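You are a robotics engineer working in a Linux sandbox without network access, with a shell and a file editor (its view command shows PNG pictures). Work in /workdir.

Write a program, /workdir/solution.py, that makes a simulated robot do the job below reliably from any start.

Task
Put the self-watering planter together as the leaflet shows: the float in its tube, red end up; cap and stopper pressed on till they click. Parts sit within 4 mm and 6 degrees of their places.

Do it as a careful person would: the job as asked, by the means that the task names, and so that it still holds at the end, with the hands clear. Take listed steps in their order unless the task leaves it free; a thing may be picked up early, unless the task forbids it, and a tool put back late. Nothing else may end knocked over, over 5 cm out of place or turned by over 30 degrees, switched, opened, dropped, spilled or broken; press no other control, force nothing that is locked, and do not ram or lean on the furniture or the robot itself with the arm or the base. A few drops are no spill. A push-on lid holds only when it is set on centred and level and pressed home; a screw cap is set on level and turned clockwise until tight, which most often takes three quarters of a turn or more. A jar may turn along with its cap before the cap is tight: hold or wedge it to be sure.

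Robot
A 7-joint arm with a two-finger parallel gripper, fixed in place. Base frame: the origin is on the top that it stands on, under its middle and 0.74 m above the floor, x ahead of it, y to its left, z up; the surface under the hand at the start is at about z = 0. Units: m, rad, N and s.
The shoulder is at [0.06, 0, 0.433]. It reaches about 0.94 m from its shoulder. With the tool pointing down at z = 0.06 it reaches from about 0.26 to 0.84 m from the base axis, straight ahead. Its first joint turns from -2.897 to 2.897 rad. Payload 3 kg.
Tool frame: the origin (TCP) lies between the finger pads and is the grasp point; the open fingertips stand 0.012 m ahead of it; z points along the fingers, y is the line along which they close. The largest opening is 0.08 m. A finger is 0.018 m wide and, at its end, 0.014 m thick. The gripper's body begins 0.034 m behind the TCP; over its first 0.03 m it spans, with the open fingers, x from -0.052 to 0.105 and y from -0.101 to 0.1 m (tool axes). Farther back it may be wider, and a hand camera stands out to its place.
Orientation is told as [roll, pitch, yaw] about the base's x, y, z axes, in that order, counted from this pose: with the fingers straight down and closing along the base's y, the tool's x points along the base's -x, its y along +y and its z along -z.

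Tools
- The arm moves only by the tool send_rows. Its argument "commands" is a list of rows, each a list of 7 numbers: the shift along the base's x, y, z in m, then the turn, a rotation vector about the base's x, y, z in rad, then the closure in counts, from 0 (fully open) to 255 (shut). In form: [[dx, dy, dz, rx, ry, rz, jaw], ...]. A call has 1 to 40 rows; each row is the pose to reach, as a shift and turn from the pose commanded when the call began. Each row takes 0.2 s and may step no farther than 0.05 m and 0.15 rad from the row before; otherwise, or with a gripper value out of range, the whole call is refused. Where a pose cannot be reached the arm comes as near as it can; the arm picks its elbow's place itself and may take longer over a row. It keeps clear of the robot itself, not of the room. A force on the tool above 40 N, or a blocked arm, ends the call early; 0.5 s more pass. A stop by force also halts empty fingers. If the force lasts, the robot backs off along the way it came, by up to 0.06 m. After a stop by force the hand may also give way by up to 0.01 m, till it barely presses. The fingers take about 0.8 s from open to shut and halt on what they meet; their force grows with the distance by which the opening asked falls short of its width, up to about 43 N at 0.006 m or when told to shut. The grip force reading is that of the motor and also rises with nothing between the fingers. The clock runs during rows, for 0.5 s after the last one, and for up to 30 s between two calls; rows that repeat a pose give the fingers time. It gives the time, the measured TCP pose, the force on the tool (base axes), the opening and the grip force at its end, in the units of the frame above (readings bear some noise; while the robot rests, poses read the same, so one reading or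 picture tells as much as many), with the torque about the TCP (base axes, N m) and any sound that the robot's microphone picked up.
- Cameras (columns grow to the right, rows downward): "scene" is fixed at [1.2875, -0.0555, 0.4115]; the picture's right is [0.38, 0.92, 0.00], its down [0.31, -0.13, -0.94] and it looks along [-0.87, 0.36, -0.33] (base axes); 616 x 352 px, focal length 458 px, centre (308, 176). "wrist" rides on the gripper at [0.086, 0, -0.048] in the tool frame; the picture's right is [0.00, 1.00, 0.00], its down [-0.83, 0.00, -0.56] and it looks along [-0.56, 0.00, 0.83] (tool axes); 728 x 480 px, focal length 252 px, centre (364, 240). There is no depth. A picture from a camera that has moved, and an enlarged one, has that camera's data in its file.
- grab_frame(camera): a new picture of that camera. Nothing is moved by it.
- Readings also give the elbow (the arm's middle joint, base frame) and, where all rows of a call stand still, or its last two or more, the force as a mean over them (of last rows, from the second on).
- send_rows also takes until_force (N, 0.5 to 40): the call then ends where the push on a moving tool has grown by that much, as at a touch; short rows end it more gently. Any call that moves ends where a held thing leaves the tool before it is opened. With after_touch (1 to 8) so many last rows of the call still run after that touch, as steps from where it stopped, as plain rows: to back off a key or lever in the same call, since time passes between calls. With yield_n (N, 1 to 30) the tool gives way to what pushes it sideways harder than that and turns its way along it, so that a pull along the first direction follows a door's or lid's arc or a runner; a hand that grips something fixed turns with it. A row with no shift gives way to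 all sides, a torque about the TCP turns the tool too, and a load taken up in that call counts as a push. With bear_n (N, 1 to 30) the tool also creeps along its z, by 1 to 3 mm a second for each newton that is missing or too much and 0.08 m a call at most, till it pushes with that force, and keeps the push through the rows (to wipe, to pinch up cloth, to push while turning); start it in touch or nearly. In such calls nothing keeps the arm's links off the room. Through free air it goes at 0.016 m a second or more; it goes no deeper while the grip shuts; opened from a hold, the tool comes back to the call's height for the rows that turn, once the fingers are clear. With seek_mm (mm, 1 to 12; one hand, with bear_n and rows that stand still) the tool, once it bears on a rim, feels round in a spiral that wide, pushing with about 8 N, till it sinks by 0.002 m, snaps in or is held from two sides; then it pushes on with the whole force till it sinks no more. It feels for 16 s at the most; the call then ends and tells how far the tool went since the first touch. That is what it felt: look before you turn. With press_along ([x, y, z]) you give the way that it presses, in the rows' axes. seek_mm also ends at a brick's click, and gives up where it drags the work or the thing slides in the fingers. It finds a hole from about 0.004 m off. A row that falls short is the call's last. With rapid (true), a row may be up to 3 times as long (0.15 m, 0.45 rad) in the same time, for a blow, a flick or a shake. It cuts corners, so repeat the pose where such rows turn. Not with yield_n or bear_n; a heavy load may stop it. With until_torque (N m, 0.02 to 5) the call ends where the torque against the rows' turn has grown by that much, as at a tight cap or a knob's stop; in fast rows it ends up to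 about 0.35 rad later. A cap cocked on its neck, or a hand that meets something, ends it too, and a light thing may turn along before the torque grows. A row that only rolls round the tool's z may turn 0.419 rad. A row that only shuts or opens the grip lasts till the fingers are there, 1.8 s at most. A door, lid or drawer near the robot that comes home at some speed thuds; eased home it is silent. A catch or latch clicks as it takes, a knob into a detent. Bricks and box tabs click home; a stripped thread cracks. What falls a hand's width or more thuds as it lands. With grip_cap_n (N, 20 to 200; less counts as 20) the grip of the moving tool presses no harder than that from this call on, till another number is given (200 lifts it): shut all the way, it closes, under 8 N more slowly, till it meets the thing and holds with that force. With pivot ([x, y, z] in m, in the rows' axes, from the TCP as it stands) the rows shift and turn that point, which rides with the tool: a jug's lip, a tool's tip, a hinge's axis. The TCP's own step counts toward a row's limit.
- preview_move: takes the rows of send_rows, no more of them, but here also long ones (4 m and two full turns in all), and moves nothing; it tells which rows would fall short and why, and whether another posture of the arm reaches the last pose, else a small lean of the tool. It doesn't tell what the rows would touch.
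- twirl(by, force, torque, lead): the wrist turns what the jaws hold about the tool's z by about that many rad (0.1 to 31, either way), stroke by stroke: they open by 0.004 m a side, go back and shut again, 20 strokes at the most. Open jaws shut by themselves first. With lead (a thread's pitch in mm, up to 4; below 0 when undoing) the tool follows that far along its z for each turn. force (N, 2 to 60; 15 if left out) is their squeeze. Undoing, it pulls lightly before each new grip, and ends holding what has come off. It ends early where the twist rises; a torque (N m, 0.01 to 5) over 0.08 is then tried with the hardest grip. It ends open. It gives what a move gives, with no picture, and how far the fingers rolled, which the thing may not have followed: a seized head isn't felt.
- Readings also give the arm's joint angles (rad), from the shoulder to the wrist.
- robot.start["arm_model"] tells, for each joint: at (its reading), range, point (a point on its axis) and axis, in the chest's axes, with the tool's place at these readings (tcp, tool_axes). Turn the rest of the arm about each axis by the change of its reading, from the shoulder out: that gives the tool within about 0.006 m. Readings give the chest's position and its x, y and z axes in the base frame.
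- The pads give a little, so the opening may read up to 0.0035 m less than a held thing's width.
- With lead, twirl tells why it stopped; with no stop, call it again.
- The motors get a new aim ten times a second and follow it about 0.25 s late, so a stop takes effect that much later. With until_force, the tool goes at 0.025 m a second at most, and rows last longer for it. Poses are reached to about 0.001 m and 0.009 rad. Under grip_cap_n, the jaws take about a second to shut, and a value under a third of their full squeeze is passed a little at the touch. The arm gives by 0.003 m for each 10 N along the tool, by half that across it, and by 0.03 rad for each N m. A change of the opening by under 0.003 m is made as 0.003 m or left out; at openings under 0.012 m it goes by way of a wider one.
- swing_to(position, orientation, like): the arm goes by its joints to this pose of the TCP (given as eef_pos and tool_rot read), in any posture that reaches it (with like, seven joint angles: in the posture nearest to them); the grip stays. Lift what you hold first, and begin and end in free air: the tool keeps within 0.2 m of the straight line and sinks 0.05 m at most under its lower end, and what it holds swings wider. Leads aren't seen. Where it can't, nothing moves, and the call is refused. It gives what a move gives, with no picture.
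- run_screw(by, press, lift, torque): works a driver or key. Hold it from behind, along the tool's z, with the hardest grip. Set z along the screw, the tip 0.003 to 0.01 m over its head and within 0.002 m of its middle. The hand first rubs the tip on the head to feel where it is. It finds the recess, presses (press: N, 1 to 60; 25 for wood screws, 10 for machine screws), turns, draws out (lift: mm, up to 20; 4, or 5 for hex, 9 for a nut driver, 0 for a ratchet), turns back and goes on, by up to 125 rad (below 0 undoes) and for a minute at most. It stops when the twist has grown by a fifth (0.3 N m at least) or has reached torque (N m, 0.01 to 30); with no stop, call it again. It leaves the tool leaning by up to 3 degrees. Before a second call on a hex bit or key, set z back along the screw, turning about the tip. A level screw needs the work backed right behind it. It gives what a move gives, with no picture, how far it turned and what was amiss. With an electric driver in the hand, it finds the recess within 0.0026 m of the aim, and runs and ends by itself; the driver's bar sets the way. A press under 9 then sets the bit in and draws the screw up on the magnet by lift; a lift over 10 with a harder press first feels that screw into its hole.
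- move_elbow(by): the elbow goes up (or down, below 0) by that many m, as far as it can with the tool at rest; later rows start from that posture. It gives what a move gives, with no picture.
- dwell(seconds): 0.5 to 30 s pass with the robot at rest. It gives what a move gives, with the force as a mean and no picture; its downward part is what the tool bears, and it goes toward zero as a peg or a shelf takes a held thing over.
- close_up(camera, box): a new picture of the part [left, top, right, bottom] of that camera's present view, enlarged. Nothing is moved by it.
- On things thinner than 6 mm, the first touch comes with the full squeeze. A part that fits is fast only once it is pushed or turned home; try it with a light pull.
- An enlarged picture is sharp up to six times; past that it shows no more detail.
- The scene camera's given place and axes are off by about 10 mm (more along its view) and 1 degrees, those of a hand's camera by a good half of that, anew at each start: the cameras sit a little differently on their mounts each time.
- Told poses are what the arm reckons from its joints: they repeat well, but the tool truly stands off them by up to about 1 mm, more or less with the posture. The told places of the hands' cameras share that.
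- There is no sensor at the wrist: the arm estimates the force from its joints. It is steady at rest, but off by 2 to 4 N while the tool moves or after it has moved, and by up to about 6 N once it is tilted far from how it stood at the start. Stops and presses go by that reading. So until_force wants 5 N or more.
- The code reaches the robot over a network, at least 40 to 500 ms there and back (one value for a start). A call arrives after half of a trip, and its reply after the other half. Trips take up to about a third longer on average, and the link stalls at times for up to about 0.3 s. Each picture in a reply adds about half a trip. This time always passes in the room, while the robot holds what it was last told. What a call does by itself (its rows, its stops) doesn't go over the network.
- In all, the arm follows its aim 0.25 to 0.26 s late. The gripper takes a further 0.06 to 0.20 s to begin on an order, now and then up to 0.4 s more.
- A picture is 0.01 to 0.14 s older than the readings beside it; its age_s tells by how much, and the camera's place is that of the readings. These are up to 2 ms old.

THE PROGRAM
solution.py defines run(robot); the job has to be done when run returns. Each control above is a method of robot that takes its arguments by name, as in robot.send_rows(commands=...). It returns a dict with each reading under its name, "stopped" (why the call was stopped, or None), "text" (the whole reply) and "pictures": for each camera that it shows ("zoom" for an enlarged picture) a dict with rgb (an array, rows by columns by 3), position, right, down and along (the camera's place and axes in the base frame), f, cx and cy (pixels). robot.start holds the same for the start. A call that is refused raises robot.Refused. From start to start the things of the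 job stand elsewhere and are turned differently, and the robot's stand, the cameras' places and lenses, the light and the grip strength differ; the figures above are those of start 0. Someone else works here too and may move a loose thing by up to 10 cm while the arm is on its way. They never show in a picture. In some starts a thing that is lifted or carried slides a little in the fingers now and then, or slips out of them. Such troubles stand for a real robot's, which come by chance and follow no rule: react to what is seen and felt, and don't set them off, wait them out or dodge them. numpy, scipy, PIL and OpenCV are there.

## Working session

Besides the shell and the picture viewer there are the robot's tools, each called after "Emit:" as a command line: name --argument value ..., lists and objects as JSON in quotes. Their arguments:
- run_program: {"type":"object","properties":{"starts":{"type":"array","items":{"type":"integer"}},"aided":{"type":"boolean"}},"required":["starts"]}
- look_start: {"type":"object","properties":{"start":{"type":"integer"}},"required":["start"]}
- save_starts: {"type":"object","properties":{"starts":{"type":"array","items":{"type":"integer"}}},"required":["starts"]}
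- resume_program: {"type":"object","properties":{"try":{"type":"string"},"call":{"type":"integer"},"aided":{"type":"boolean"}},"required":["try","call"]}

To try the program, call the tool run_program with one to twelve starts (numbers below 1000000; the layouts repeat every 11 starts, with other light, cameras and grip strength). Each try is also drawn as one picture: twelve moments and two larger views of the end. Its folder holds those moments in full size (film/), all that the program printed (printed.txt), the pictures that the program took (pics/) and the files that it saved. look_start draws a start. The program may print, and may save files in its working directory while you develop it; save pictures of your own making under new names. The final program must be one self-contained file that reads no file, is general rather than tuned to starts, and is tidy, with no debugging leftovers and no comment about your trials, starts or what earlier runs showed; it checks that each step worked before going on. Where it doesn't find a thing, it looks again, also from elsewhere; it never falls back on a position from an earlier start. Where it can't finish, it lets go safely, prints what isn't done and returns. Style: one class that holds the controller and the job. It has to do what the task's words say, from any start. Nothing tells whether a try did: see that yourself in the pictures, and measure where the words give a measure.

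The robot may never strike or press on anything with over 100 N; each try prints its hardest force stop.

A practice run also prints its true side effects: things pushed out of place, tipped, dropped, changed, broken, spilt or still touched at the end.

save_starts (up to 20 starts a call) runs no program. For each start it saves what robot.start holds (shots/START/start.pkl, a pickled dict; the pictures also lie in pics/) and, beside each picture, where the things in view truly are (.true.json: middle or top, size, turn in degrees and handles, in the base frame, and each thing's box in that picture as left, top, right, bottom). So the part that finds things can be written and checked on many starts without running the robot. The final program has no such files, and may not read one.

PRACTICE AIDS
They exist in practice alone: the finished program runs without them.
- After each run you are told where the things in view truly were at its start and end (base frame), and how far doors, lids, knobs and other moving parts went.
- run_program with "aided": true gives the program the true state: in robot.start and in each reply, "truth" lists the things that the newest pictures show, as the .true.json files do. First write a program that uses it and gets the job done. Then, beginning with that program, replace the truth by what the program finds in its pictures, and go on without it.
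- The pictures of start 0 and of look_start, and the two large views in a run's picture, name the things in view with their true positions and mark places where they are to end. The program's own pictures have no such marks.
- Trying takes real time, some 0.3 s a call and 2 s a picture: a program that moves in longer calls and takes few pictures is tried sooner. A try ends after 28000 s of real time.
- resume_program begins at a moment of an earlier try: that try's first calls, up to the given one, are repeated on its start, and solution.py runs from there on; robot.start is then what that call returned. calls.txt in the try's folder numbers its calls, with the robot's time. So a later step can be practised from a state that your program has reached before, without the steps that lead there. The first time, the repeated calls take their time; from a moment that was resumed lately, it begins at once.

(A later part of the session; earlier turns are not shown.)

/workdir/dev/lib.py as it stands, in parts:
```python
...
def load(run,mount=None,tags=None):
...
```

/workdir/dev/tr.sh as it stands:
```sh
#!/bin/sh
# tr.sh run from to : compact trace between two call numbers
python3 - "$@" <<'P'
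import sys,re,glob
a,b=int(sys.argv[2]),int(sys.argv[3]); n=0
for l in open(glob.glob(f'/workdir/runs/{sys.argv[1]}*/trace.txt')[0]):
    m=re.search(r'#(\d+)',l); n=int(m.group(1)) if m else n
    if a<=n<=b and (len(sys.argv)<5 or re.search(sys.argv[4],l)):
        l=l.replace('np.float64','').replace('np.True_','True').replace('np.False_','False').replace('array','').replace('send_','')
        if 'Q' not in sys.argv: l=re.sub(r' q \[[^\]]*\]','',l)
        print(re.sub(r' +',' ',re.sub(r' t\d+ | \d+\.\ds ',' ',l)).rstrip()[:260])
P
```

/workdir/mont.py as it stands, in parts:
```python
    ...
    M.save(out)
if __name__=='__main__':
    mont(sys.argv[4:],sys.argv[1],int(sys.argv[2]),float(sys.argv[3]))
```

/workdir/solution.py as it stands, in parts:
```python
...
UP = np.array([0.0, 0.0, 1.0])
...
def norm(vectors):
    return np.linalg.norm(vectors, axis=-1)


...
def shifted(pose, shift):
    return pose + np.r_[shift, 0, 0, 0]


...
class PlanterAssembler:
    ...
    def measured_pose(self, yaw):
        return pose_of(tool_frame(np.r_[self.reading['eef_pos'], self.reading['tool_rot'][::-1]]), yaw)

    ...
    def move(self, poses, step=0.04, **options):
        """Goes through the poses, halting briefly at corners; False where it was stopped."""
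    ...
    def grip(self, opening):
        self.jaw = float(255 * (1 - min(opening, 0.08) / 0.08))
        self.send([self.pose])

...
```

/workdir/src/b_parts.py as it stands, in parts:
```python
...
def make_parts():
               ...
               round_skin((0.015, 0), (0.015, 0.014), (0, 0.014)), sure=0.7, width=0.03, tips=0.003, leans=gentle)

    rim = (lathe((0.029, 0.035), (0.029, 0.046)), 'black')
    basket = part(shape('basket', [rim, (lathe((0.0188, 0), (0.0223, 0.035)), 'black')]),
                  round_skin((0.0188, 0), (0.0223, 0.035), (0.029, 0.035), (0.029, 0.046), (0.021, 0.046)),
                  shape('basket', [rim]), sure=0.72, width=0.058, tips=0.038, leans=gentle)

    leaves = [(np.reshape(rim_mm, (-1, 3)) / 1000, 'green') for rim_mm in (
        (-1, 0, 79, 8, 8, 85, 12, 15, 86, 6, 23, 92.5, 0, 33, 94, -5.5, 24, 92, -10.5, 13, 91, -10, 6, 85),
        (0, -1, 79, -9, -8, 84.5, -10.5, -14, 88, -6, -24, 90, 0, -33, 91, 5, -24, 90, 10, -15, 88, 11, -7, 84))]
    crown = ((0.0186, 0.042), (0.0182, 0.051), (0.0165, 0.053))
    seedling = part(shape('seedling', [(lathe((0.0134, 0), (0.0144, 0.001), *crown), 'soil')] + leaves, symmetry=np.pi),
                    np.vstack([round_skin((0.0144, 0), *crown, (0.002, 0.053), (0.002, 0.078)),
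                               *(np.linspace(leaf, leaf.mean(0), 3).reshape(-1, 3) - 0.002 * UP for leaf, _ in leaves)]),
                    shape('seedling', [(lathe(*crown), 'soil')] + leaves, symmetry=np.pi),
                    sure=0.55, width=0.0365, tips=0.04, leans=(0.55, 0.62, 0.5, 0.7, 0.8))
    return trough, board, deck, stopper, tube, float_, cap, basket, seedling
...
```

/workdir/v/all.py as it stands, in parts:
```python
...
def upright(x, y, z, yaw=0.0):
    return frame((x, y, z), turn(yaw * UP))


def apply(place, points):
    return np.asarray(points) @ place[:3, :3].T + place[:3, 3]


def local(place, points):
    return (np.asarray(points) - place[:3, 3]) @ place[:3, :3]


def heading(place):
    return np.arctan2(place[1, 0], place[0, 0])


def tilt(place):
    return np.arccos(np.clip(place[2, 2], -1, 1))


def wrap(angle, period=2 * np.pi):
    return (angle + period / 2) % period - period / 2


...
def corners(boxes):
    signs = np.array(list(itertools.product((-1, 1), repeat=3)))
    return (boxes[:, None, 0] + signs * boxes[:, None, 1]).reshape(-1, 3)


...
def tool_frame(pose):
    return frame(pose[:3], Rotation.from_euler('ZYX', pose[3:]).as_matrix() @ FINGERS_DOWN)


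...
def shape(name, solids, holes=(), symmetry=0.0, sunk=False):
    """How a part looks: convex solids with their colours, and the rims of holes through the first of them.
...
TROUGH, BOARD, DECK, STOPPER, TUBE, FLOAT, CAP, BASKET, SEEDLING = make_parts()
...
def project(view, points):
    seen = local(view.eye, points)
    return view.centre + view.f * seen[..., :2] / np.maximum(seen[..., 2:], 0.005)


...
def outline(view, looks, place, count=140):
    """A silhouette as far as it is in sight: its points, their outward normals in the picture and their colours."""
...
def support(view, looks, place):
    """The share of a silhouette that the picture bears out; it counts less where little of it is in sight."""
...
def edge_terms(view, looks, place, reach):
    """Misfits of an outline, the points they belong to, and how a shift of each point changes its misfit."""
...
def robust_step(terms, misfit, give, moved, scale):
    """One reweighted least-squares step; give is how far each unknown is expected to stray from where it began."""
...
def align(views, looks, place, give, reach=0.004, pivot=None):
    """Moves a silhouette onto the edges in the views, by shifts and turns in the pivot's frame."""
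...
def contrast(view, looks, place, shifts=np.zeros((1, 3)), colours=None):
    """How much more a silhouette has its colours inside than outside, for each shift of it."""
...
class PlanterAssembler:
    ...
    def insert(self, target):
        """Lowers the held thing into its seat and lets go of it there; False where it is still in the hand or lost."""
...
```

View /workdir/v/a.png

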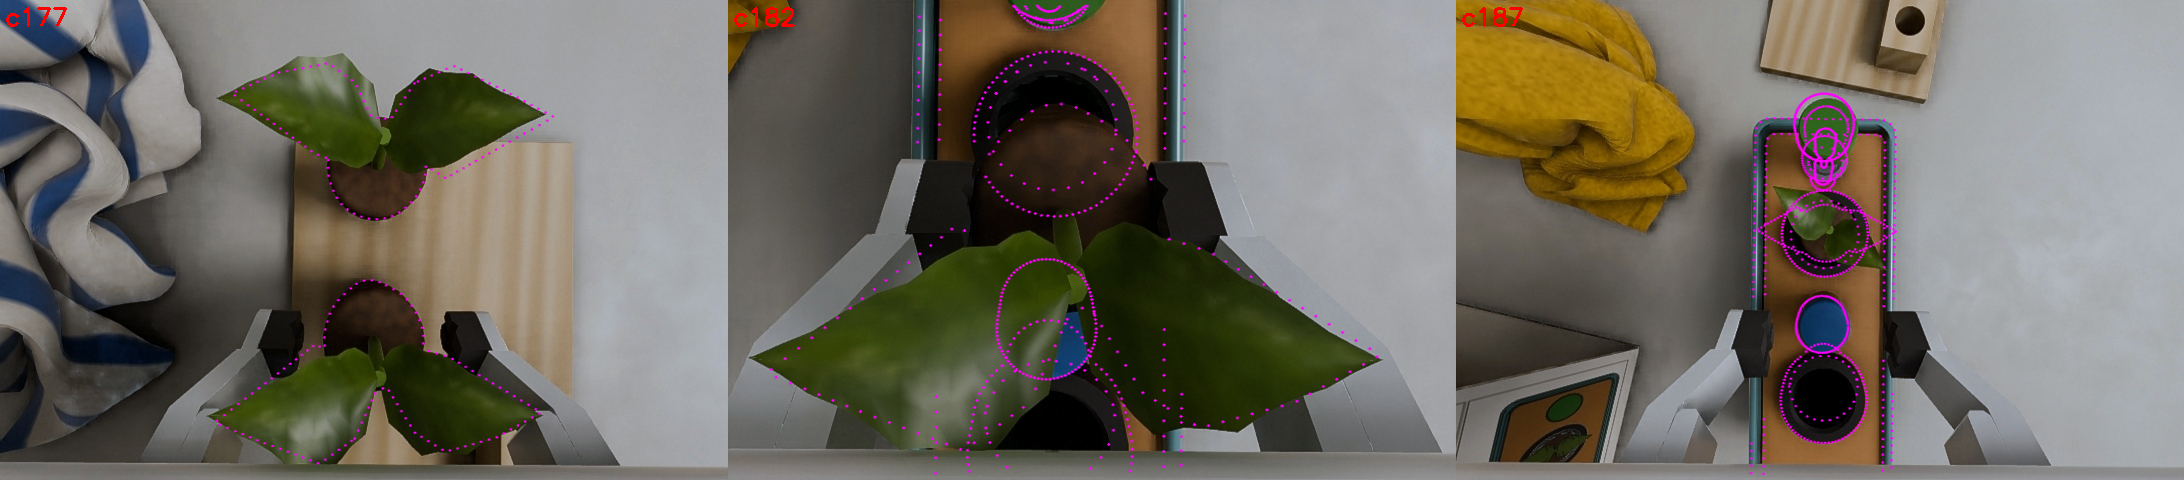

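View /workdir/start0/pics/000_scene.png

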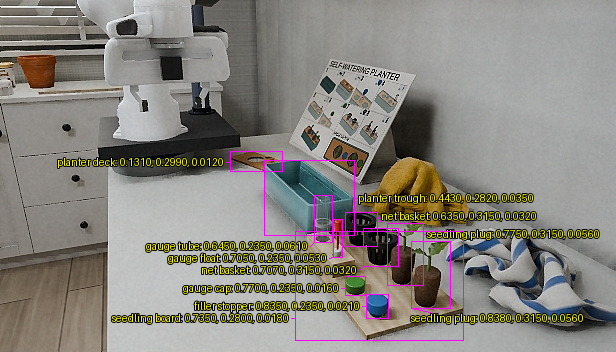

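```bash
cd /workdir; sed -n '160,172p' runs/015_start4/calls.txt | cut -c1-120; dev/tr.sh 015_start4 160 172; python3 - <<'P'
import pickle
L=pickle.load(open('/workdir/runs/015_start4/log.pkl','rb'))
for e in L:
    if e['tag'] in('c174','c187'):
        for t in e['truth']: print(e['tag'],{k:v for k,v in t.items() if k not in('box',)})
P
```

```text
160 365.2 s close_up
161 367.0 s send_rows
162 371.0 s send_rows
163 372.2 s send_rows
164 374.5 s send_rows
165 374.8 s grab_frame
166 376.9 s preview_move
167 378.1 s send_rows
168 383.7 s send_rows
169 385.3 s send_rows
170 385.5 s grab_frame
171 387.5 s preview_move
172 388.4 s send_rows
sight_load #160 ('basket@[0.348 0.248 0.112] err[ 0.3 -1.5 0.3] tilt0.4/0', (0.69))
sight_carrier #160 (True, 'deck@[0.402 0.259 0.071] err[ 0.1 -1.1 0.8] dyaw-0.3 tilt0.0/0')
 #161 [0.346 0.249 0.119] [ 0.97 -0.13 -0. ] gap 0.0564 F [0.9, -1.1, -0.6]
 #162 [0.346 0.249 0.079] [ 0.97 -0.13 -0. ] gap 0.0564 F [1.4, -0.9, 0.0] 6 row 16: touch
lower #162 (True, 'basket', (-0.7), 0, ([ 0.97, -0.13, -0. ]))
 #163 [0.346 0.249 0.079] [ 0.97 -0.13 -0. ] gap 0.0645 F [1.3, -1.0, -0.3]
 #164 [0.346 0.249 0.148] [ 0.97 -0.13 -0. ] gap 0.0645 F [0.2, -0.9, -2.0]
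insert #164 (True, 'basket')
inspect #165 (True, 'basket@[0.347 0.249 0.052] err[ 1.4 -1.2 0.8] tilt0.0/0', ([0.4, 0.3, 0. ]))
plan #166 ('seedling', (([0.775, 0.314, 0.064, 3.049, 0.62 , 0. ]), 0.054, ([-0.579, 0.054, 0.814]), (3.43)))
 #167 [0.346 0.249 0.148] [ 0.97 -0.13 -0. ] gap 0.0546 F [0.2, -0.9, -2.0]
 #168 [0.726 0.317 0.148] [2.96 0.59 0. ] gap 0.0546 F [-0.7, -1.3, -0.4]
 #169 [0.744 0.317 0.109] [ 3.05 0.62 -0. ] gap 0.0546 F [1.0, -1.0, 0.1]
refresh #170 ['seedling', 'seedling']
plan #171 ('seedling', (([0.774, 0.314, 0.064, 3.15 , 0.62 , 0. ]), 0.054, ([-0.581, -0.005, 0.814]), (3.21)))
 #172 [0.744 0.317 0.109] [ 3.05 0.62 -0. ] gap 0.0546 F [0.7, -0.8, 0.0]
c174 {'name': 'planter trough', 'centre': [0.403, 0.261, 0.035], 'size': [0.27, 0.1, 0.07], 'yaw': 11.0, 'tilt': 0, 'foot_top_z': [0.0, 0.07]}
c174 {'name': 'planter deck', 'centre': [0.402, 0.26, 0.07], 'size': [0.256, 0.086, 0.024], 'yaw': 11.0, 'tilt': 0, 'foot_top_z': [0.058, 0.082]}
c174 {'name': 'gauge tube', 'centre': [0.508, 0.28, 0.062], 'size': [0.031, 0.029, 0.104], 'yaw': 0.0, 'tilt': 0, 'foot_top_z': [0.01, 0.114]}
c174 {'name': 'gauge float', 'centre': [0.508, 0.279, 0.058], 'size': [0.014, 0.014, 0.088], 'yaw': -3.0, 'tilt': 0, 'foot_top_z': [0.014, 0.102]}
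c174 {'name': 'net basket', 'centre': [0.457, 0.27, 0.051], 'size': [0.058, 0.058, 0.046], 'yaw': 11.0, 'tilt': 0, 'foot_top_z': [0.028, 0.074]}
c174 {'name': 'seedling plug', 'centre': [0.775, 0.315, 0.056], 'size': [0.037, 0.068, 0.095], 'yaw': 0.0, 'tilt': 0, 'foot_top_z': [0.009, 0.104]}
c174 {'name': 'net basket', 'centre': [0.346, 0.25, 0.051], 'size': [0.058, 0.058, 0.046], 'yaw': 17.0, 'tilt': 0, 'foot_top_z': [0.028, 0.074]}
c174 {'name': 'seedling plug', 'centre': [0.838, 0.315, 0.056], 'size': [0.037, 0.068, 0.095], 'yaw': 0.0, 'tilt': 0, 'foot_top_z': [0.009, 0.104]}
c174 {'name': 'filler stopper', 'centre': [0.402, 0.26, 0.084], 'size': [0.031, 0.031, 0.024], 'yaw': -4.0, 'tilt': 0, 'foot_top_z': [0.072, 0.096]}
c174 {'name': 'gauge cap', 'centre': [0.508, 0.28, 0.111], 'size': [0.03, 0.03, 0.014], 'yaw': 7.0, 'tilt': 0, 'foot_top_z': [0.104, 0.118]}
c174 {'name': 'seedling board', 'centre': [0.735, 0.28, 0.018], 'size': [0.27, 0.16, 0.035], 'yaw': 0.0, 'tilt': 0, 'foot_top_z': [0.0, 0.035]}
c174 {'name': 'tea towel', 'centre': [0.832, 0.505, 0.023], 'corners': [[0.952, 0.449, 0.021], [0.972, 0.568, 0.001], [0.785, 0.62, 0.013], [0.712, 0.466, 0.016]], 'top_z': 0.076, 'own_corners': [[0.694, 0.516, 0.001], [0.839, 0.437, 0.001], [0.94, 0.577, 0.001], [0.801, 0.584, 0.012]], 'lies_open': 0.23}
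c174 {'name': 'yellow t-shirt', 'centre': [0.526, 0.508, 0.032], 'corners': [[0.475, 0.407, 0.004], [0.644, 0.555, 0.008], [0.57, 0.607, 0.002], [0.427, 0.437, 0.004]], 'top_z': 0.111, 'own_corners': [[0.531, 0.429, 0.001], [0.522, 0.501, 0.001], [0.624, 0.557, 0.001], [0.449, 0.453, 0.001]], 'lies_open': 0.2, 'neck': [0.548, 0.592, 0.005]}
c187 {'name': 'planter trough', 'centre': [0.403, 0.261, 0.035], 'size': [0.27, 0.1, 0.07], 'yaw': 11.0, 'tilt': 0, 'foot_top_z': [0.0, 0.07]}
c187 {'name': 'planter deck', 'centre': [0.402, 0.26, 0.07], 'size': [0.256, 0.086, 0.024], 'yaw': 11.0, 'tilt': 0, 'foot_top_z': [0.058, 0.082]}
c187 {'name': 'gauge tube', 'centre': [0.508, 0.279, 0.062], 'size': [0.031, 0.029, 0.104], 'yaw': 0.0, 'tilt': 0, 'foot_top_z': [0.01, 0.114]}
c187 {'name': 'gauge float', 'centre': [0.508, 0.279, 0.058], 'size': [0.014, 0.014, 0.088], 'yaw': -3.0, 'tilt': 0, 'foot_top_z': [0.014, 0.102]}
c187 {'name': 'net basket', 'centre': [0.457, 0.269, 0.051], 'size': [0.058, 0.058, 0.046], 'yaw': 9.0, 'tilt': 0, 'foot_top_z': [0.028, 0.074]}
c187 {'name': 'seedling plug', 'centre': [0.458, 0.269, 0.079], 'size': [0.037, 0.068, 0.095], 'yaw': -25.0, 'tilt': 0, 'foot_top_z': [0.032, 0.127]}
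c187 {'name': 'net basket', 'centre': [0.346, 0.25, 0.051], 'size': [0.058, 0.058, 0.046], 'yaw': 17.0, 'tilt': 0, 'foot_top_z': [0.028, 0.074]}
c187 {'name': 'seedling plug', 'centre': [0.838, 0.315, 0.056], 'size': [0.037, 0.068, 0.095], 'yaw': 0.0, 'tilt': 0, 'foot_top_z': [0.009, 0.104]}
c187 {'name': 'filler stopper', 'centre': [0.402, 0.26, 0.084], 'size': [0.031, 0.031, 0.024], 'yaw': -4.0, 'tilt': 0, 'foot_top_z': [0.072, 0.096]}
c187 {'name': 'gauge cap', 'centre': [0.508, 0.279, 0.111], 'size': [0.03, 0.03, 0.014], 'yaw': 7.0, 'tilt': 0, 'foot_top_z': [0.104, 0.118]}
c187 {'name': 'yellow t-shirt', 'centre': [0.526, 0.508, 0.032], 'corners': [[0.475, 0.407, 0.004], [0.644, 0.555, 0.008], [0.57, 0.607, 0.002], [0.427, 0.437, 0.004]], 'top_z': 0.111, 'own_corners': [[0.531, 0.429, 0.001], [0.522, 0.501, 0.001], [0.624, 0.557, 0.001], [0.449, 0.453, 0.001]], 'lies_open': 0.2, 'neck': [0.548, 0.592, 0.005]}
c187 {'name': 'seedling board', 'centre': [0.735, 0.28, 0.018], 'size': [0.27, 0.16, 0.035], 'yaw': 0.0, 'tilt': 0, 'foot_top_z': [0.0, 0.035]}
c187 {'name': 'planter leaflet', 'centre': [0.112, 0.524, 0.133], 'size': [0.42, 0.193, 0.265], 'yaw': -2.0, 'tilt': 0, 'foot_top_z': [0.0, 0.265]}
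```

```bash
cd /workdir; cat > dev/exp_head.py <<'P'
np.set_printoptions(precision=4,suppress=True,linewidth=200)
def tr(A,name,near=None):
    r=A.robot.grab_frame(camera='wrist')
    L=[t for t in r['truth'] if name in t['name']]
    if near is not None and L: L=[min(L,key=lambda t:norm(np.array(t['centre'][:2])-near[:2]))]
    print('  truth',[(t['centre'],t['yaw'],t['tilt']) for t in L])
    return L
def st(A,tag=''):
    r=A.reading; print(tag,np.array(r['eef_pos']),np.array(r['tool_rot'][::-1]).round(2),r['finger_gap'],r['wrist_force'],r.get('heard'),(r['stopped'] or '')[:60])
def P(*a): return np.array(a,float)
P
cat > dev/exp1.py <<'P'
def run(robot):
    A=PlanterAssembler(robot); A.pose=A.measured_pose(0.97)
    A.grip(0.055)
    s=P(.775,.315,0)
    A.move([P(.346,.249,.2,1.57,0,0),P(.775,.315,.2,1.57,0,0),P(.775,.315,.09,1.57,0,0)]); st(A)
    tr(A,'plug',s)
    for z in (.074,.071,.068,.065,.062,.059,.056):
        ok=A.move([P(.775,.315,z,1.57,0,0)],0.002,until_force=5); st(A,z)
        if not ok: break
    tr(A,'plug',s)
    A.move([P(.775,.315,.13,1.57,0,0)],0.01)
    y=1.57+0.6
    A.move([P(.775,.315,.13,y,0,0),P(.775,.315,.09,y,0,0)],0.02)
    A.move([P(.775,.315,.009+.0465+.012,y,0,0)],0.003,until_force=6); st(A,'down')
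    tr(A,'plug',s)
    A.grip(0); st(A,'grip')
    tr(A,'plug',s)
    A.move([P(.775,.315,.2,y,0,0)],0.012); st(A,'lift')
    tr(A,'plug',s)
    y+=np.radians(11); b=P(.457,.269,0)
    A.move([P(.457,.269,.2,y,0,0),P(.457,.269,.145,y,0,0)],0.02); st(A,'over')
    tr(A,'plug',b)
    A.move([P(.457,.269,.085,y,0,0)],0.003,until_force=6); st(A,'in')
    tr(A,'plug',b)
    A.grip(0.0365+0.007)
    tr(A,'plug',b)
    A.move([shifted(A.pose,0.07*UP)],0.012); st(A,'out')
    tr(A,'plug',b); tr(A,'cap')
P
cat src/*.py dev/exp_head.py dev/exp1.py > solution.py
```

```text
(no output)
```

Emit:
resume_program --try "015_start4" --call 165 --aided true

```text
start 4: the program ran to its end; ended at 419 s after 26 calls; force stops 0; side effects: none; picture: runs/016_start4/film.png
truly, at the start (base frame, m): planter trough middle [0.403, 0.262, 0.035], turned 11.0 degrees; planter deck middle [0.079, 0.27, 0.012], turned 14.0 degrees; gauge tube middle [0.645, 0.235, 0.061], turned 0.0 degrees; gauge float middle [0.705, 0.235, 0.053], turned 0.0 degrees; net basket middle [0.635, 0.315, 0.032], turned 0.0 degrees; seedling plug middle [0.775, 0.315, 0.056], turned 0.0 degrees; net basket middle [0.707, 0.315, 0.032], turned 0.0 degrees; seedling plug middle [0.838, 0.315, 0.056], turned 0.0 degrees; filler stopper middle [0.835, 0.235, 0.021], turned 0.0 degrees; gauge cap middle [0.77, 0.235, 0.016], turned 0.0 degrees; yellow t-shirt middle [0.526, 0.508, 0.032], its own corners (two of the hem, then the upper outer ends) [[0.531, 0.429, 0.001], [0.522, 0.501, 0.001], [0.624, 0.557, 0.001], [0.449, 0.453, 0.001]], the middle of its top edge [0.548, 0.592, 0.005], 20% lying open; seedling board middle [0.735, 0.28, 0.018], turned 0.0 degrees
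truly, at the end (base frame, m): planter trough middle [0.403, 0.261, 0.035], turned 11.0 degrees; planter deck middle [0.402, 0.26, 0.07], turned 11.0 degrees; gauge tube middle [0.508, 0.28, 0.062], turned 0.0 degrees; gauge float middle [0.508, 0.279, 0.058], turned -3.0 degrees; net basket middle [0.457, 0.27, 0.051], turned 11.0 degrees; seedling plug middle [0.457, 0.268, 0.079], turned 11.0 degrees; net basket middle [0.346, 0.25, 0.051], turned 17.0 degrees; seedling plug middle [0.839, 0.315, 0.056], turned 0.0 degrees; filler stopper middle [0.402, 0.26, 0.084], turned -4.0 degrees; gauge cap middle [0.508, 0.28, 0.111], turned 7.0 degrees; yellow t-shirt middle [0.526, 0.508, 0.032], its own corners (two of the hem, then the upper outer ends) [[0.531, 0.429, 0.001], [0.522, 0.501, 0.001], [0.624, 0.557, 0.001], [0.449, 0.453, 0.001]], the middle of its top edge [0.548, 0.592, 0.005], 20% lying open; seedling board middle [0.735, 0.28, 0.018], turned 0.0 degrees; planter leaflet middle [0.112, 0.524, 0.133], turned -2.0 degrees
 [0.7748 0.315  0.0899] [ 1.57 -0.    0.  ] 0.0554 [0.2, -0.9, -0.5] None 
  truth [([0.775, 0.315, 0.056], 0.0, 0)]
0.074 [0.7749 0.3146 0.0738] [ 1.57 -0.   -0.  ] 0.0554 [-0.3, -0.7, 0.4] None 
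0.071 [0.7748 0.3145 0.0708] [ 1.57 -0.    0.  ] 0.0554 [-0.2, -1.9, -0.2] None 
0.068 [0.7754 0.3146 0.0678] [ 1.57 -0.   -0.  ] 0.0554 [0.1, -0.9, 1.1] None 
0.065 [0.7761 0.3149 0.0677] [ 1.57 -0.   -0.  ] 0.0554 [-0.8, -0.6, 3.1] None 
0.062 [0.7768 0.3164 0.068 ] [ 1.57 -0.01 -0.01] 0.0554 [0.8, -1.7, 1.7] None stopped in row 3: the force on the tool changed by as much a
  truth [([0.775, 0.315, 0.057], -1.0, 1)]
down [0.7757 0.3157 0.0698] [ 2.17  0.   -0.  ] 0.0554 [0.4, -1.6, 4.8] None 
  truth [([0.775, 0.315, 0.056], -1.0, 0)]
grip [0.7758 0.3153 0.0698] [ 2.17  0.   -0.  ] 0.0335 [0.2, -1.8, 4.8] None 
  truth [([0.776, 0.315, 0.056], 0.0, 0)]
lift [0.7753 0.3147 0.1991] [2.17 0.   0.  ] 0.0335 [-0.2, -1.5, -1.8] None 
  truth [([0.776, 0.314, 0.186], 0.0, 0)]
over [0.457  0.269  0.1436] [ 2.36 -0.    0.01] 0.0335 [-1.1, -2.0, -0.8] None 
  truth [([0.457, 0.269, 0.131], 11.0, 1)]
in [0.4566 0.2686 0.0925] [ 2.36 -0.    0.01] 0.0335 [0.3, -1.2, 1.7] None stopped in row 19: the force on the tool changed by as much 
  truth [([0.457, 0.269, 0.08], 11.0, 1)]
  truth [([0.457, 0.269, 0.08], 11.0, 1)]
out [0.4565 0.2685 0.1626] [ 2.36 -0.    0.01] 0.0434 [0.1, -0.4, -1.5] None 
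  truth [([0.457, 0.268, 0.079], 11.0, 0)]
  truth [([0.508, 0.28, 0.111], 7.0, 0)]
```

```bash
cd /workdir; cat > dev/slides.py <<'P'
import sys,pickle,glob,numpy as np
src=''.join(open(f).read() for f in sorted(glob.glob('/workdir/src/[ab]*.py'))); exec(src)
K={k.name:k for k in (DECK,STOPPER,TUBE,FLOAT,CAP,BASKET,SEEDLING)}
N={'planter deck':'deck','filler stopper':'stopper','gauge tube':'tube','gauge float':'float','gauge cap':'cap','net basket':'basket','seedling plug':'seedling'}
np.set_printoptions(precision=1,suppress=True)
for r in sys.argv[1:]:
  for d in sorted(glob.glob(f'/workdir/runs/{r}*/log.pkl')):
    out=[];n=0
    for e in pickle.load(open(d,'rb')):
        if not e.get('held') or not e.get('truth'): continue
        tool=tool_frame(np.r_[e['pos'],e['rot'][::-1]]); pl=tool@e['grasp']; k=K[e['held']]
        c=apply(pl,k.middle); L=[t for t in e['truth'] if N.get(t['name'])==k.name]
        if not L: continue
        t=min(L,key=lambda t:norm(c-t['centre'])); n+=1
        dlt=(t['centre']-c)*1e3
        if norm(dlt)>2.6 or abs(t['tilt']-np.degrees(tilt(pl)))>2: out.append(f"{e['tag']}:{k.name}{dlt} tilt{t['tilt']}")
    print(d.split('/')[-2],n,' | '.join(out))
P
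python3 dev/slides.py 00 01; grep -l "left the tool" runs/*/trace.txt runs/*/printed.txt
```

```text
003_start0 0 
004_start0 0 
005_start10 0 
006_start10 0 
007_start8 0 
008_start1 0 
009_start1 0 
010_start0 0 
010_start8 0 
011_start3 0 
011_start4 0 
011_start7 0 
012_start0 11 c389:stopper[1.9 2.2 0.2] tilt0 | c454:cap[ 0.1  2.5 -0.5] tilt3 | c552:seedling[-0.6  0.8 -0.8] tilt6
014_start0 12 c128:stopper[ 1.6  1.8 -2.2] tilt0
014_start4 0 
014_start7 8 
015_start1 19 c51:deck[ 2.5  0.2 -1.7] tilt0 | c69:deck[ 2.9  1.1 -1.7] tilt1 | c188:float[-1.3  2.9 -5. ] tilt3 | c296:seedling[ 2.1  0.  14.3] tilt6
015_start4 23 c226:seedling[ 8.6 -1.  16.1] tilt40 | c229:seedling[ 0.8 -0.1 -2.8] tilt57 | c233:seedling[-0.9  0.  -3. ] tilt57 | c237:seedling[ 0.2  0.4 -2.7] tilt57 | c240:seedling[ 1.1 -0.6 -2.9] tilt36 | c246:seedling[ 1.9  0.6 -6.7] tilt35 | c252:seedling[ 2.   0.1 -6.8] tilt36 | c258:seedling[ 1.9 -0.4 -4.4] tilt36 | c305:seedling[-1.   8.6 10.1] tilt53 | c308:seedling[  0.5   5.5 -13.3] tilt144 | c334:seedling[-0.4 -0.4 21.6] tilt5 | c339:seedling[-8.7  1.4 -6.7] tilt94
015_start7 10 c120:cap[ 2.8 -0.8 -0.5] tilt1 | c223:seedling[ 3.  -1.7  7.9] tilt8
runs/014_start0/trace.txt
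```

```bash
cd /workdir; dev/tr.sh 015_start1 178 196; dev/tr.sh 015_start7 108 128; grep -B3 -A2 "left the tool" runs/014_start0/trace.txt | cut -c1-220
```

```text
 #178 [0.586 0.258 0.213] [2.09 0.2 0. ] gap 0.0295 F [1.4, 0.9, -0.7]
 #179 [0.606 0.232 0.152] [ 2.1 -0.05 -0. ] gap 0.0295 F [-0.2, 0.9, 0.8]
refresh #180 ['cap', 'float', 'basket', 'basket', 'seedling', 'seedling']
 #181 [0.607 0.23 0.153] [ 2.1 -0.05 -0. ] gap 0.0295 F [0.4, 1.5, 0.1]
 #182 [0.607 0.23 0.098] [ 2.1 -0.05 -0. ] gap 0.0295 F [0.9, 1.1, 0.4] 8
between_fingers #183 (True, 'float@[0.606 0.232 0.058] err[ 1. -2.7 5.1] tilt3.2/0')
 #184 [0.607 0.23 0.098] [ 2.1 -0.05 -0. ] gap 0.0106 F [0.7, 0.9, 0.3]
 #185 [0.607 0.23 0.133] [ 2.1 -0.05 -0. ] gap 0.0106 F [0.9, 0.4, 0.9]
pick #185 (True, 'float', '')
 #187 [0.421 0.27 0.224] [ 2.12 -0. 0. ] gap 0.0106 F [1.8, 0.8, 0.9]
sight_load #188 ('float@[0.422 0.271 0.181] err[ 1.7 -2. 2.3] tilt0.4/3', (0.9))
sight_carrier #188 (True, 'tube@[0.42 0.271 0.063] err[-0.5 0.5 1.1] tilt0.0/0')
 #189 [0.42 0.27 0.207] [2.12 0.01 0. ] gap 0.0106 F [0.0, 0.5, -0.8]
 #190 [0.42 0.27 0.133] [2.12 0.01 0. ] gap 0.0106 F [2.8, 1.5, 0.4] 6
lower #190 (True, 'float', (30.6), 31, ([2.11, 0.01, 0. ]))
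 #191 [0.42 0.27 0.133] [2.12 0.01 0. ] gap 0.0188 F [2.9, 1.7, 0.4]
 #192 [0.42 0.27 0.202] [2.12 0.01 0. ] gap 0.0188 F [0.1, 1.2, 0.1]
insert #192 (True, 'float')
inspect #193 (True, 'float@[0.42 0.271 0.059] err[-0.5 0.5 1.1] tilt0.0/0', ([0., 0., 0.]))
plan #194 ('cap', (([0.671, 0.234, 0.024, 0.916, 0. , 0. ]), 0.048, ([0., 0., 1.]), (3.56)))
 #195 [0.42 0.27 0.202] [2.12 0.01 0. ] gap 0.0477 F [0.0, 1.3, 0.1]
 #196 [0.671 0.234 0.079] [0.92 0. 0. ] gap 0.0477 F [1.5, 1.4, 0.0]
between_fingers #108 (True, 'cap@[0.668 0.235 0.016] err[-1.8 1.2 0. ] tilt0.0/0')
 #109 [0.668 0.236 0.024] [ 0.78 0. -0. ] gap 0.0288 F [0.7, 0.5, 0.4]
 #110 [0.668 0.235 0.06 ] [ 0.79 0. -0. ] gap 0.0288 F [0.0, 0.0, -1.2]
pick #110 (True, 'cap', '')
 #112 [0.41 0.243 0.155] [0.82 0. 0. ] gap 0.0288 F [1.6, 0.6, 0.1]
sight_load #113 ('cap@[0.409 0.243 0.147] err[-1.4 -0.4 -0.1] tilt0.1/0', (0.95))
sight_carrier #113 (True, 'tube@[0.413 0.243 0.063] err[0.9 2.2 0.6] tilt0.0/0')
 #114 [0.414 0.243 0.135] [ 0.82 -0. 0. ] gap 0.0288 F [1.2, 0.4, 1.8]
 #115 [0.414 0.242 0.129] [ 0.82 -0. 0. ] gap 0.0288 F [1.0, 0.2, 2.2] 6 row 4: touch
 #116 [0.412 0.241 0.13 ] [ 0.83 -0.01 -0. ] gap 0.0288 F [2.9, 0.1, 7.2] time: 253.8
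eef_pos: [0.4125, 0.2415, 0.1297]
tool_rot: [-0.004, -0.007, 0.832]
wrist_force: [2.9, 0.1, 7.2]
mean force: [0.18, 0.46, 8.49]
torque: [-0.23, 0.22, -0.04]
finger_gap: 0.0288
grip_force: 44.3
joint angles: [1.194, 0.426, -0.447, 2.553, 0.747, 0.26, -0.78]
elbow: [0.166, 0.1711, 0.6899]

lower #116 (False, 'cap', (10.3), 0, ([ 0.82, -0. , -0. ]))
 #117 [0.41 0.241 0.151] [ 0.83 0. -0. ] gap 0.0288 F [0.8, 1.0, -1.0]
 #119 [0.413 0.242 0.151] [0.82 0. 0. ] gap 0.0288 F [1.0, 1.0, -0.2]
sight_load #120 ('cap@[0.412 0.242 0.143] err[-2.3 -0.1 0.3] tilt0.9/1', (0.98))
sight_carrier #120 (True, 'tube@[0.41 0.242 0.063] err[0.2 2.5 0.6] tilt0.0/0')
 #121 [0.411 0.242 0.135] [ 0.82 -0.01 0. ] gap 0.0288 F [1.8, 1.1, 0.3]
 #122 [0.411 0.242 0.13 ] [ 0.82 -0.01 0. ] gap 0.0288 F [0.7, 0.7, 0.8] 6 row 4: touch
 #123 [0.412 0.242 0.13 ] [ 0.82 -0.01 0. ] gap 0.0288 F [0.5, 0.8, 1.7] 12 row 6: touch
 #124 [0.412 0.242 0.127] [ 0.82 -0.01 0. ] gap 0.0288 F [0.2, 1.0, 3.0] 20 row 12: touch
 #125 [0.413 0.244 0.12 ] [ 0.82 -0.03 0. ] gap 0.0288 F [-1.3, 1.8, 5.0] 30 snap row 20: touch
lower #125 (True, 'cap', (-2.7), 0, ([ 0.82, -0.02, 0. ]))
 #126 [0.413 0.244 0.12 ] [ 0.82 -0.04 0. ] gap 0.0368 F [-0.8, 0.7, 0.1]
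 #127 [0.414 0.244 0.189] [ 0.82 -0.03 0. ] gap 0.0368 F [0.1, -0.1, 0.1]
insert #127 (True, 'cap')
inspect #128 (True, 'cap@[0.411 0.243 0.112] err[0.8 3.1 0.6] tilt0.0/0', ([ 0.9, -1.5, 0. ]))
   #212 t471 send_ [0.708 0.314 0.059] [ 0.66 -0.12  0.  ] gap 0.0564 F [-0.3, 0.3, -0.9] q [ 0.6  1.1 -0.2  1.4  0.4  0.5 -0.4]    
   #213 t473 send_ [0.709 0.314 0.1  ] [ 0.66 -0.12  0.  ] gap 0.0564 F [-0.3, 0.9, -3.1] q [ 0.7  1.  -0.2  1.5  0.4  0.6 -0.4]    
pick #213 13.3s (True, 'basket')
   #215 t477 send_ [0.689 0.313 0.195] [ 0.66 -0.12  0.  ] gap 0.0 F [0.0, 0.4, -1.6] q [ 0.7  0.7 -0.3  1.7  0.3  0.7 -0.4]  thud row 6: the held thing left the tool 
insert #215 0.8s (False, False)
```

```bash
cd /workdir; cat dev/lib.py; cat > dev/seed_eval.py <<'P'
import sys; sys.path.insert(0,'/workdir/dev')
from lib import *
rng=np.random.default_rng(0)
rows=[]
for run in ['015_start4','015_start7','015_start1','014_start7','012_start0']:
    for v in load(run):
        for t in v.truth or []:
            if t['name']!='seedling plug' or t['tilt']>1: continue
            c=np.array(t['centre']); tp=upright(c[0],c[1],t['foot_top_z'][0],np.radians(t['yaw']))
            d=norm(c-v.eye[:3,3])
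            if d>0.45 or v.e['held']=='seedling': continue
            looks=SEEDLING.seated if c[2]>.07 else SEEDLING
            if outline(v,looks,tp).share<0.4: continue
            res=[]
            for flip in (0,np.pi):
                st=tp@upright(*rng.normal(0,.001,2),0,flip+rng.normal(0,.06))
                f=align([v],looks,st,(0.005,0.005,0,0,0,0.1))
                res.append((np.degrees(wrap(heading(f)-heading(tp),np.pi)),norm(f[:2,3]-tp[:2,3])*1e3,support(v,looks,f),contrast(v,looks,f)[0]))
            rows.append((d,*res[0],*res[1]))
R=np.array(rows); np.set_printoptions(precision=2,suppress=True,linewidth=200)
for lo,hi in((0,.15),(.15,.22),(.22,.3),(.3,.45)):
    m=(R[:,0]>lo)&(R[:,0]<=hi); r=R[m]
    print(lo,hi,m.sum(),'right: yaw mean/sd/max',r[:,1].mean().round(1),r[:,1].std().round(1),abs(r[:,1]).max().round(1),'xy',r[:,2].mean().round(1),'sup',r[:,3].mean().round(2),'| flip',r[:,5].mean().round(1),r[:,5].std().round(1),abs(r[:,5]).max().round(1),'xy',r[:,6].mean().round(1),'sup',r[:,7].mean().round(2),'| sup wins',(r[:,3]>r[:,7]).mean().round(2),'con wins',(r[:,4]>r[:,8]).mean().round(2))
P
python3 dev/seed_eval.py
```

```text
import pickle,glob,sys,time,os,json
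src=''.join(open(f).read() for f in sorted(glob.glob('/workdir/src/*.py')))
exec(compile(src,'/workdir/v/all.py','exec'),globals()); open('/workdir/v/all.py','w').write(src)
np.set_printoptions(precision=3,suppress=True,linewidth=170)
NAMES={'planter trough':TROUGH,'planter deck':DECK,'filler stopper':STOPPER,'gauge tube':TUBE,'gauge float':FLOAT,'gauge cap':CAP,'net basket':BASKET,'seedling plug':SEEDLING,'seedling board':BOARD}
PARTS={p.name:p for p in NAMES.values()}
def load(run,mount=None,tags=None):
    L=pickle.load(open(glob.glob(f'/workdir/runs/{run}*/log.pkl')[0],'rb')); out={}; gains=None
    for e in L:
        p=e['pics'].get('zoom') or e['pics'].get('wrist')
        if p is None or 'scene' in e['pics']: continue
        if gains is None and 'gains' not in e: gains=colour_cast(p['rgb'])
        if tags and e['tag'] not in tags: continue
        if isinstance(p['rgb'],bytes): p['rgb']=cv2.imdecode(np.frombuffer(p['rgb'],'u1'),1)
        T=frame(e['pos'],Rotation.from_euler('xyz',e['rot']).as_matrix()@FINGERS_DOWN)
        v=screened(make_view(p,e.get('gains',gains),e['mount'] if mount is None else mount),[(T,finger_boxes(e['gap'])),(np.eye(4),[MOUNTING_PLATE,POLE])]); v.truth=e['truth']; v.tool=T; v.gap=e['gap']; v.e=e
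        tag=e['tag']
        while tag in out: tag+="'"
        out[tag]=v
    return out
def true_places(v,part):
    return [upright(t['centre'][0],t['centre'][1],t['foot_top_z'][0],np.radians(t['yaw'])) for t in v.truth if NAMES.get(t['name']) is part]
def draw(v,items,im=None):
    im=np.ascontiguousarray(np.clip(v.rgb,0,255).astype('u1')) if im is None else im
    for part,place in items:
        for u in project(v,outline(v,part,place).points): cv2.circle(im,tuple(np.round(u*16).astype(int).tolist()),int(10*v.grain),(255,0,255),-1,cv2.LINE_AA,4)
    return im
def fit(i,w=728,h=480):
    s=min(w/i.shape[1],h/i.shape[0]); i=cv2.resize(i,None,fx=s,fy=s,interpolation=cv2.INTER_AREA)[:h,:w]; o=np.zeros((h,w,3),'u1'); o[:i.shape[0],:i.shape[1]]=i; return o
def sheet(ims,cols,scale=1,out='/workdir/v/a.png'):
    ims=[fit(i,int(728*scale),int(480*scale)) for i in ims]
    while len(ims)%cols: ims.append(ims[0]*0)
    cv2.imwrite(out,np.vstack([np.hstack(ims[i:i+cols]) for i in range(0,len(ims),cols)])[:,:,::-1])Traceback (most recent call last):
  File "/workdir/dev/seed_eval.py", line 7, in <module>
    for t in v.truth or []:
             ^^^^^^^
AttributeError: 'str' object has no attribute 'truth'
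```

```bash
cd /workdir; sed -i 's/for v in load(run):/for v in load(run).values():/' dev/seed_eval.py; python3 dev/seed_eval.py
```

```text
0 0.15 36 right: yaw mean/sd/max 0.7 1.0 3.3 xy 1.0 sup 0.63 | flip 0.8 2.9 6.8 xy 1.2 sup 0.58 | sup wins 0.64 con wins 0.64
0.15 0.22 55 right: yaw mean/sd/max -0.1 3.2 8.8 xy 1.8 sup 0.64 | flip -2.0 3.8 12.6 xy 1.8 sup 0.58 | sup wins 0.65 con wins 0.73
0.22 0.3 61 right: yaw mean/sd/max -0.2 2.1 6.5 xy 1.8 sup 0.59 | flip -1.0 3.5 10.0 xy 1.8 sup 0.51 | sup wins 0.82 con wins 0.72
0.3 0.45 71 right: yaw mean/sd/max -1.4 2.6 8.8 xy 2.8 sup 0.52 | flip -2.2 5.0 15.4 xy 2.7 sup 0.46 | sup wins 0.77 con wins 0.72
```

```bash
cd /workdir; cat > dev/seed_views.py <<'P'
import sys; sys.path.insert(0,'/workdir/dev')
from lib import *
def seed_views(runs,maxd=0.3):
    out=[]
    for run in runs:
        for tag,v in load(run).items():
            for t in v.truth or []:
                if t['name']!='seedling plug' or t['tilt']>1: continue
                c=np.array(t['centre']); tp=upright(c[0],c[1],t['foot_top_z'][0],np.radians(t['yaw']))
                d=norm(c-v.eye[:3,3])
                if d>maxd or outline(v,SEEDLING,tp).share<0.5: continue
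                out.append((run,tag,v,tp,d))
    return out
def crop(v,tp,looks,size=300):
    px=project(v,apply(tp,corners(SEEDLING.bounds))); m=(px.min(0)+px.max(0))/2; h=np.ptp(px,axis=0).max()/2*.95; s=size/2/h
    M=np.array([[s,0,size/2-s*m[0]],[0,s,size/2-s*m[1]]])
    im=cv2.warpAffine(np.clip(v.rgb*1.3,0,255).astype('u1'),M,(size,size),flags=cv2.INTER_CUBIC)
    for u in project(v,outline(v,looks,tp,90).points)*s+M[:,2]: cv2.circle(im,tuple(np.round(u*16).astype(int).tolist()),14,(255,0,255),-1,cv2.LINE_AA,4)
    return im
if __name__=='__main__':
    V=seed_views(['015_start4','015_start7','015_start1','012_start0'],0.24)
    print(len(V))
    V=[V[i] for i in np.linspace(0,len(V)-1,18).astype(int)]
    ims=[]
    for run,tag,v,tp,d in V:
        im=crop(v,tp,SEEDLING); cv2.putText(im,f'{run[-2:]} {tag} x{tp[0,3]:.2f}',(2,14),0,.5,(255,0,0),1); ims.append(im)
    cv2.imwrite('/workdir/v/a.png',np.vstack([np.hstack(ims[i:i+6]) for i in range(0,18,6)])[:,:,::-1])
P
python3 dev/seed_views.py
```

```text
111
```

View /workdir/v/a.png

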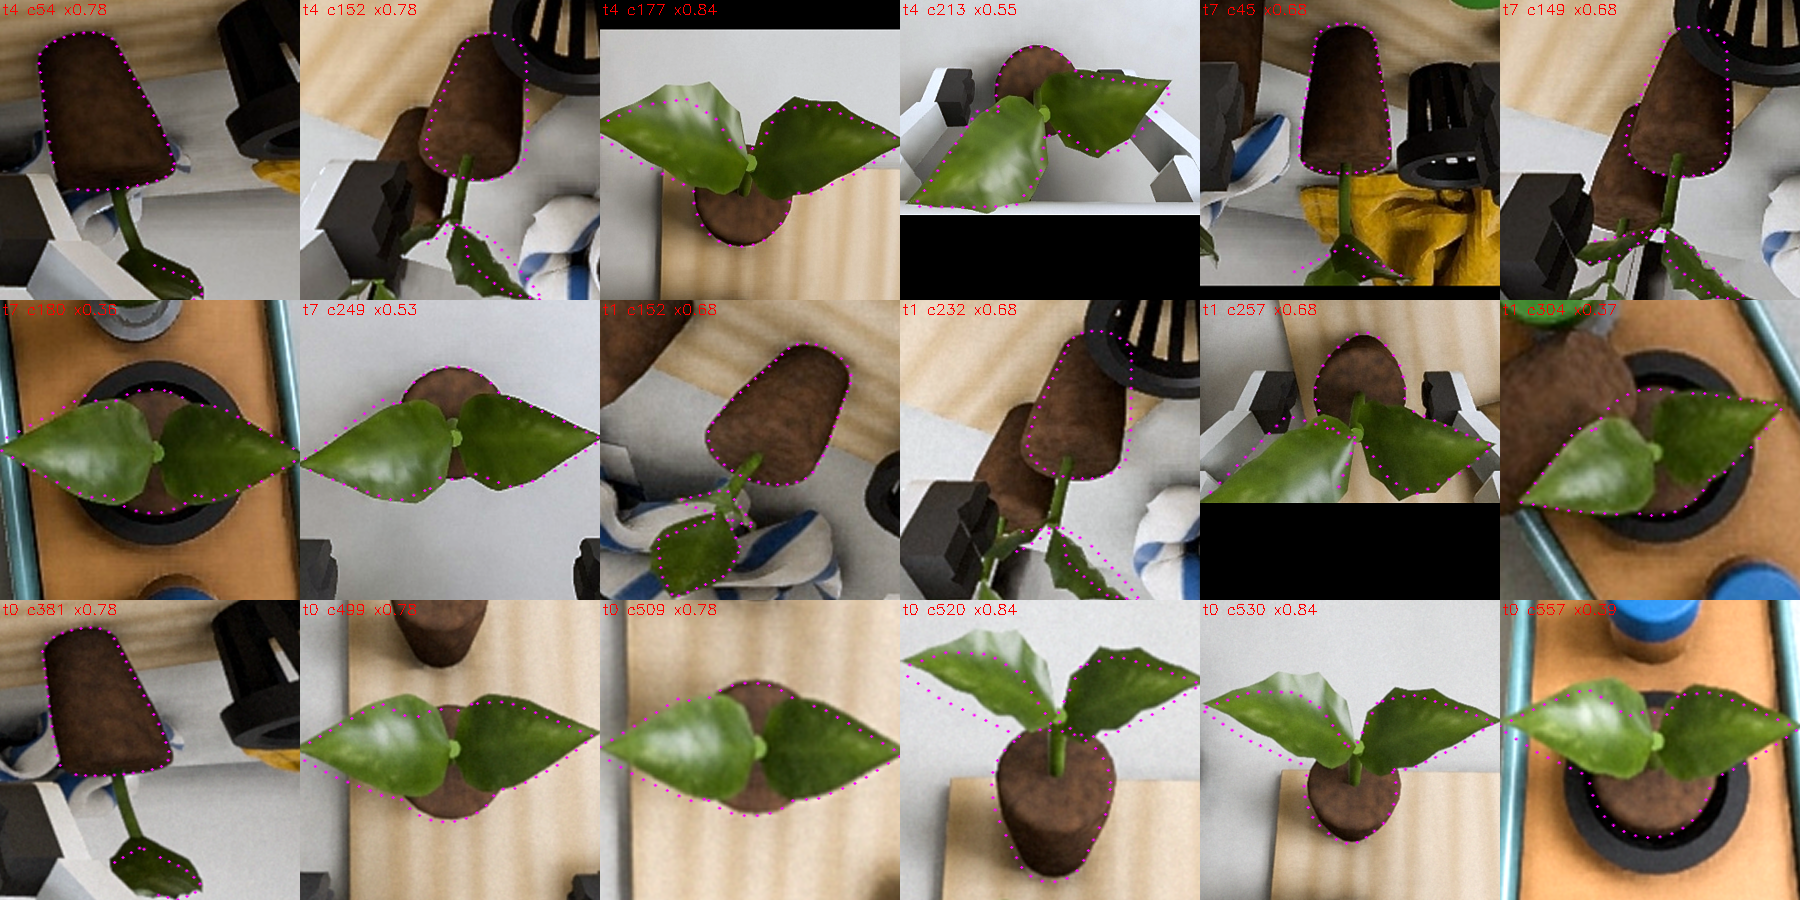

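```bash
cd /workdir; cat > dev/leaf_fit.py <<'P'
import sys; sys.path.insert(0,'/workdir/dev')
from seed_views import *
V=seed_views(['015_start4','015_start7','015_start1','012_start0','014_start7'],0.3)
V=[x for x in V if x[2].e['held']!='seedling' or x[4]<0.2]
print(len(V))
L=[s[0].copy() for s in SEEDLING.solids[1:]]
# add vertices
def dens(l):
    d=norm(np.roll(l,-1,0)-l); idx=np.argsort(-d)[:2]; out=[]
    for i,p in enumerate(l):
        out.append(p)
        if i in idx: out.append((p+l[(i+1)%len(l)])/2+0.03*((p+l[(i+1)%len(l)])/2-l.mean(0)))
    return np.array(out)
L=[dens(l) for l in L]; L0=np.vstack(L); n=len(L[0])
pl=[x[3] for x in V]
for it,reach in enumerate((.004,.004,.003,.003,.002,.002,.002,.0015,.0015)):
    X=np.vstack(L); rows=[];mis=[]
    pairs=[(a,b) for k in (0,n) for a in range(k,k+n) for b in range(a+1,k+n)]; A=X[[p[0] for p in pairs]];B=X[[p[1] for p in pairs]]
    for i,(run,tag,v,tp,d) in enumerate(V):
        base=SEEDLING.seated if .025<tp[2,3]<.04 else SEEDLING
        looks=shape('s',[base.solids[0]]+[(l,'green') for l in L],symmetry=np.pi)
        if it%3==0: pl[i]=align([v],looks,tp,(.0003,.0003,0.0001,0,0,0.001),0.002)
        m,p,g=edge_terms(v,looks,pl[i],reach)
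        q=local(pl[i],p); k=q[:,2]>.07; m,q,g=m[k],q[k],g[k]@pl[i][:3,:3]
        if not len(m): continue
        t=np.clip(((q[:,None]-A)*(B-A)).sum(-1)/((B-A)**2).sum(-1),0,1); dist=norm(A+t[...,None]*(B-A)-q[:,None]); j=dist.argmin(1); t=t[np.arange(len(j)),j]
        sc=norm(g); J=np.zeros((len(m),2*n,3)); r=np.arange(len(m))
        J[r,[pairs[x][0] for x in j]]=(1-t)[:,None]*g/sc[:,None]; J[r,[pairs[x][1] for x in j]]=t[:,None]*g/sc[:,None]
        rows.append(J.reshape(len(m),-1)); mis.append(m/sc)
    J=np.vstack(rows); m=np.concatenate(mis)*1e3
    step=robust_step(J,m,np.full(6*n,.6),((X-L0)*1e3).ravel()*0.3,0.6)
    X=X+step.reshape(-1,3)/1e3; L=[X[:n],X[n:]]
    print(it,len(m),np.median(abs(m)).round(2))
for l in L: print(tuple(float(x) if x%1 else int(x) for x in (np.round(l*2e3)/2).ravel()))
P
python3 dev/leaf_fit.py
```

```text
147
0 7090 0.6
1 7201 0.41
2 7073 0.36
3 7114 0.24
4 6832 0.21
5 6819 0.21
6 6822 0.2
7 6572 0.19
8 6575 0.18
(-0.5, 0, 79, 5.5, 1, 81.5, 11.5, 5.5, 87, 11.5, 11.5, 91, 7.5, 20, 93.5, 0, 33, 94.5, -5, 23, 94, -10.5, 12.5, 93, -11, 5.5, 87.5, -6.5, 1.5, 83)
(0, -1.5, 79, -7, -2.5, 81.5, -11, -8, 85.5, -10.5, -14.5, 89, -5.5, -23.5, 90, 0, -33.5, 91, 5.5, -24, 90, 10, -16.5, 89, 12, -9, 85.5, 9, -3.5, 80.5)
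```

```bash
cd /workdir; python3 - <<'P'
p='src/b_parts.py'; s=open(p).read()
a=s.index("        (-1, 0, 79, 8, 8, 85"); b=s.index("    crown = ")
s=s[:a]+"""        (-0.5, 0, 79, 5.5, 1, 81.5, 11.5, 5.5, 87, 11.5, 11.5, 91, 7.5, 20, 93.5,
         0, 33, 94.5, -5, 23, 94, -10.5, 12.5, 93, -11, 5.5, 87.5, -6.5, 1.5, 83),
        (0, -1.5, 79, -7, -2.5, 81.5, -11, -8, 85.5, -10.5, -14.5, 89, -5.5, -23.5, 90,
         0, -33.5, 91, 5.5, -24, 90, 10, -16.5, 89, 12, -9, 85.5, 9, -3.5, 80.5))]
"""+s[b:]
open(p,'w').write(s)
P
python3 dev/seed_eval.py
```

```text
0 0.15 36 right: yaw mean/sd/max 0.1 0.5 1.9 xy 0.8 sup 0.8 | flip 1.0 4.1 10.8 xy 1.0 sup 0.62 | sup wins 1.0 con wins 0.64
0.15 0.22 55 right: yaw mean/sd/max 0.3 2.7 8.8 xy 1.6 sup 0.71 | flip -1.8 3.8 10.2 xy 1.7 sup 0.61 | sup wins 0.76 con wins 0.71
0.22 0.3 61 right: yaw mean/sd/max -0.1 1.4 4.8 xy 1.6 sup 0.67 | flip -1.5 3.8 9.9 xy 1.9 sup 0.52 | sup wins 1.0 con wins 0.82
0.3 0.45 71 right: yaw mean/sd/max -0.4 2.4 6.7 xy 2.7 sup 0.56 | flip -1.0 4.2 11.5 xy 2.7 sup 0.41 | sup wins 0.92 con wins 0.9
```

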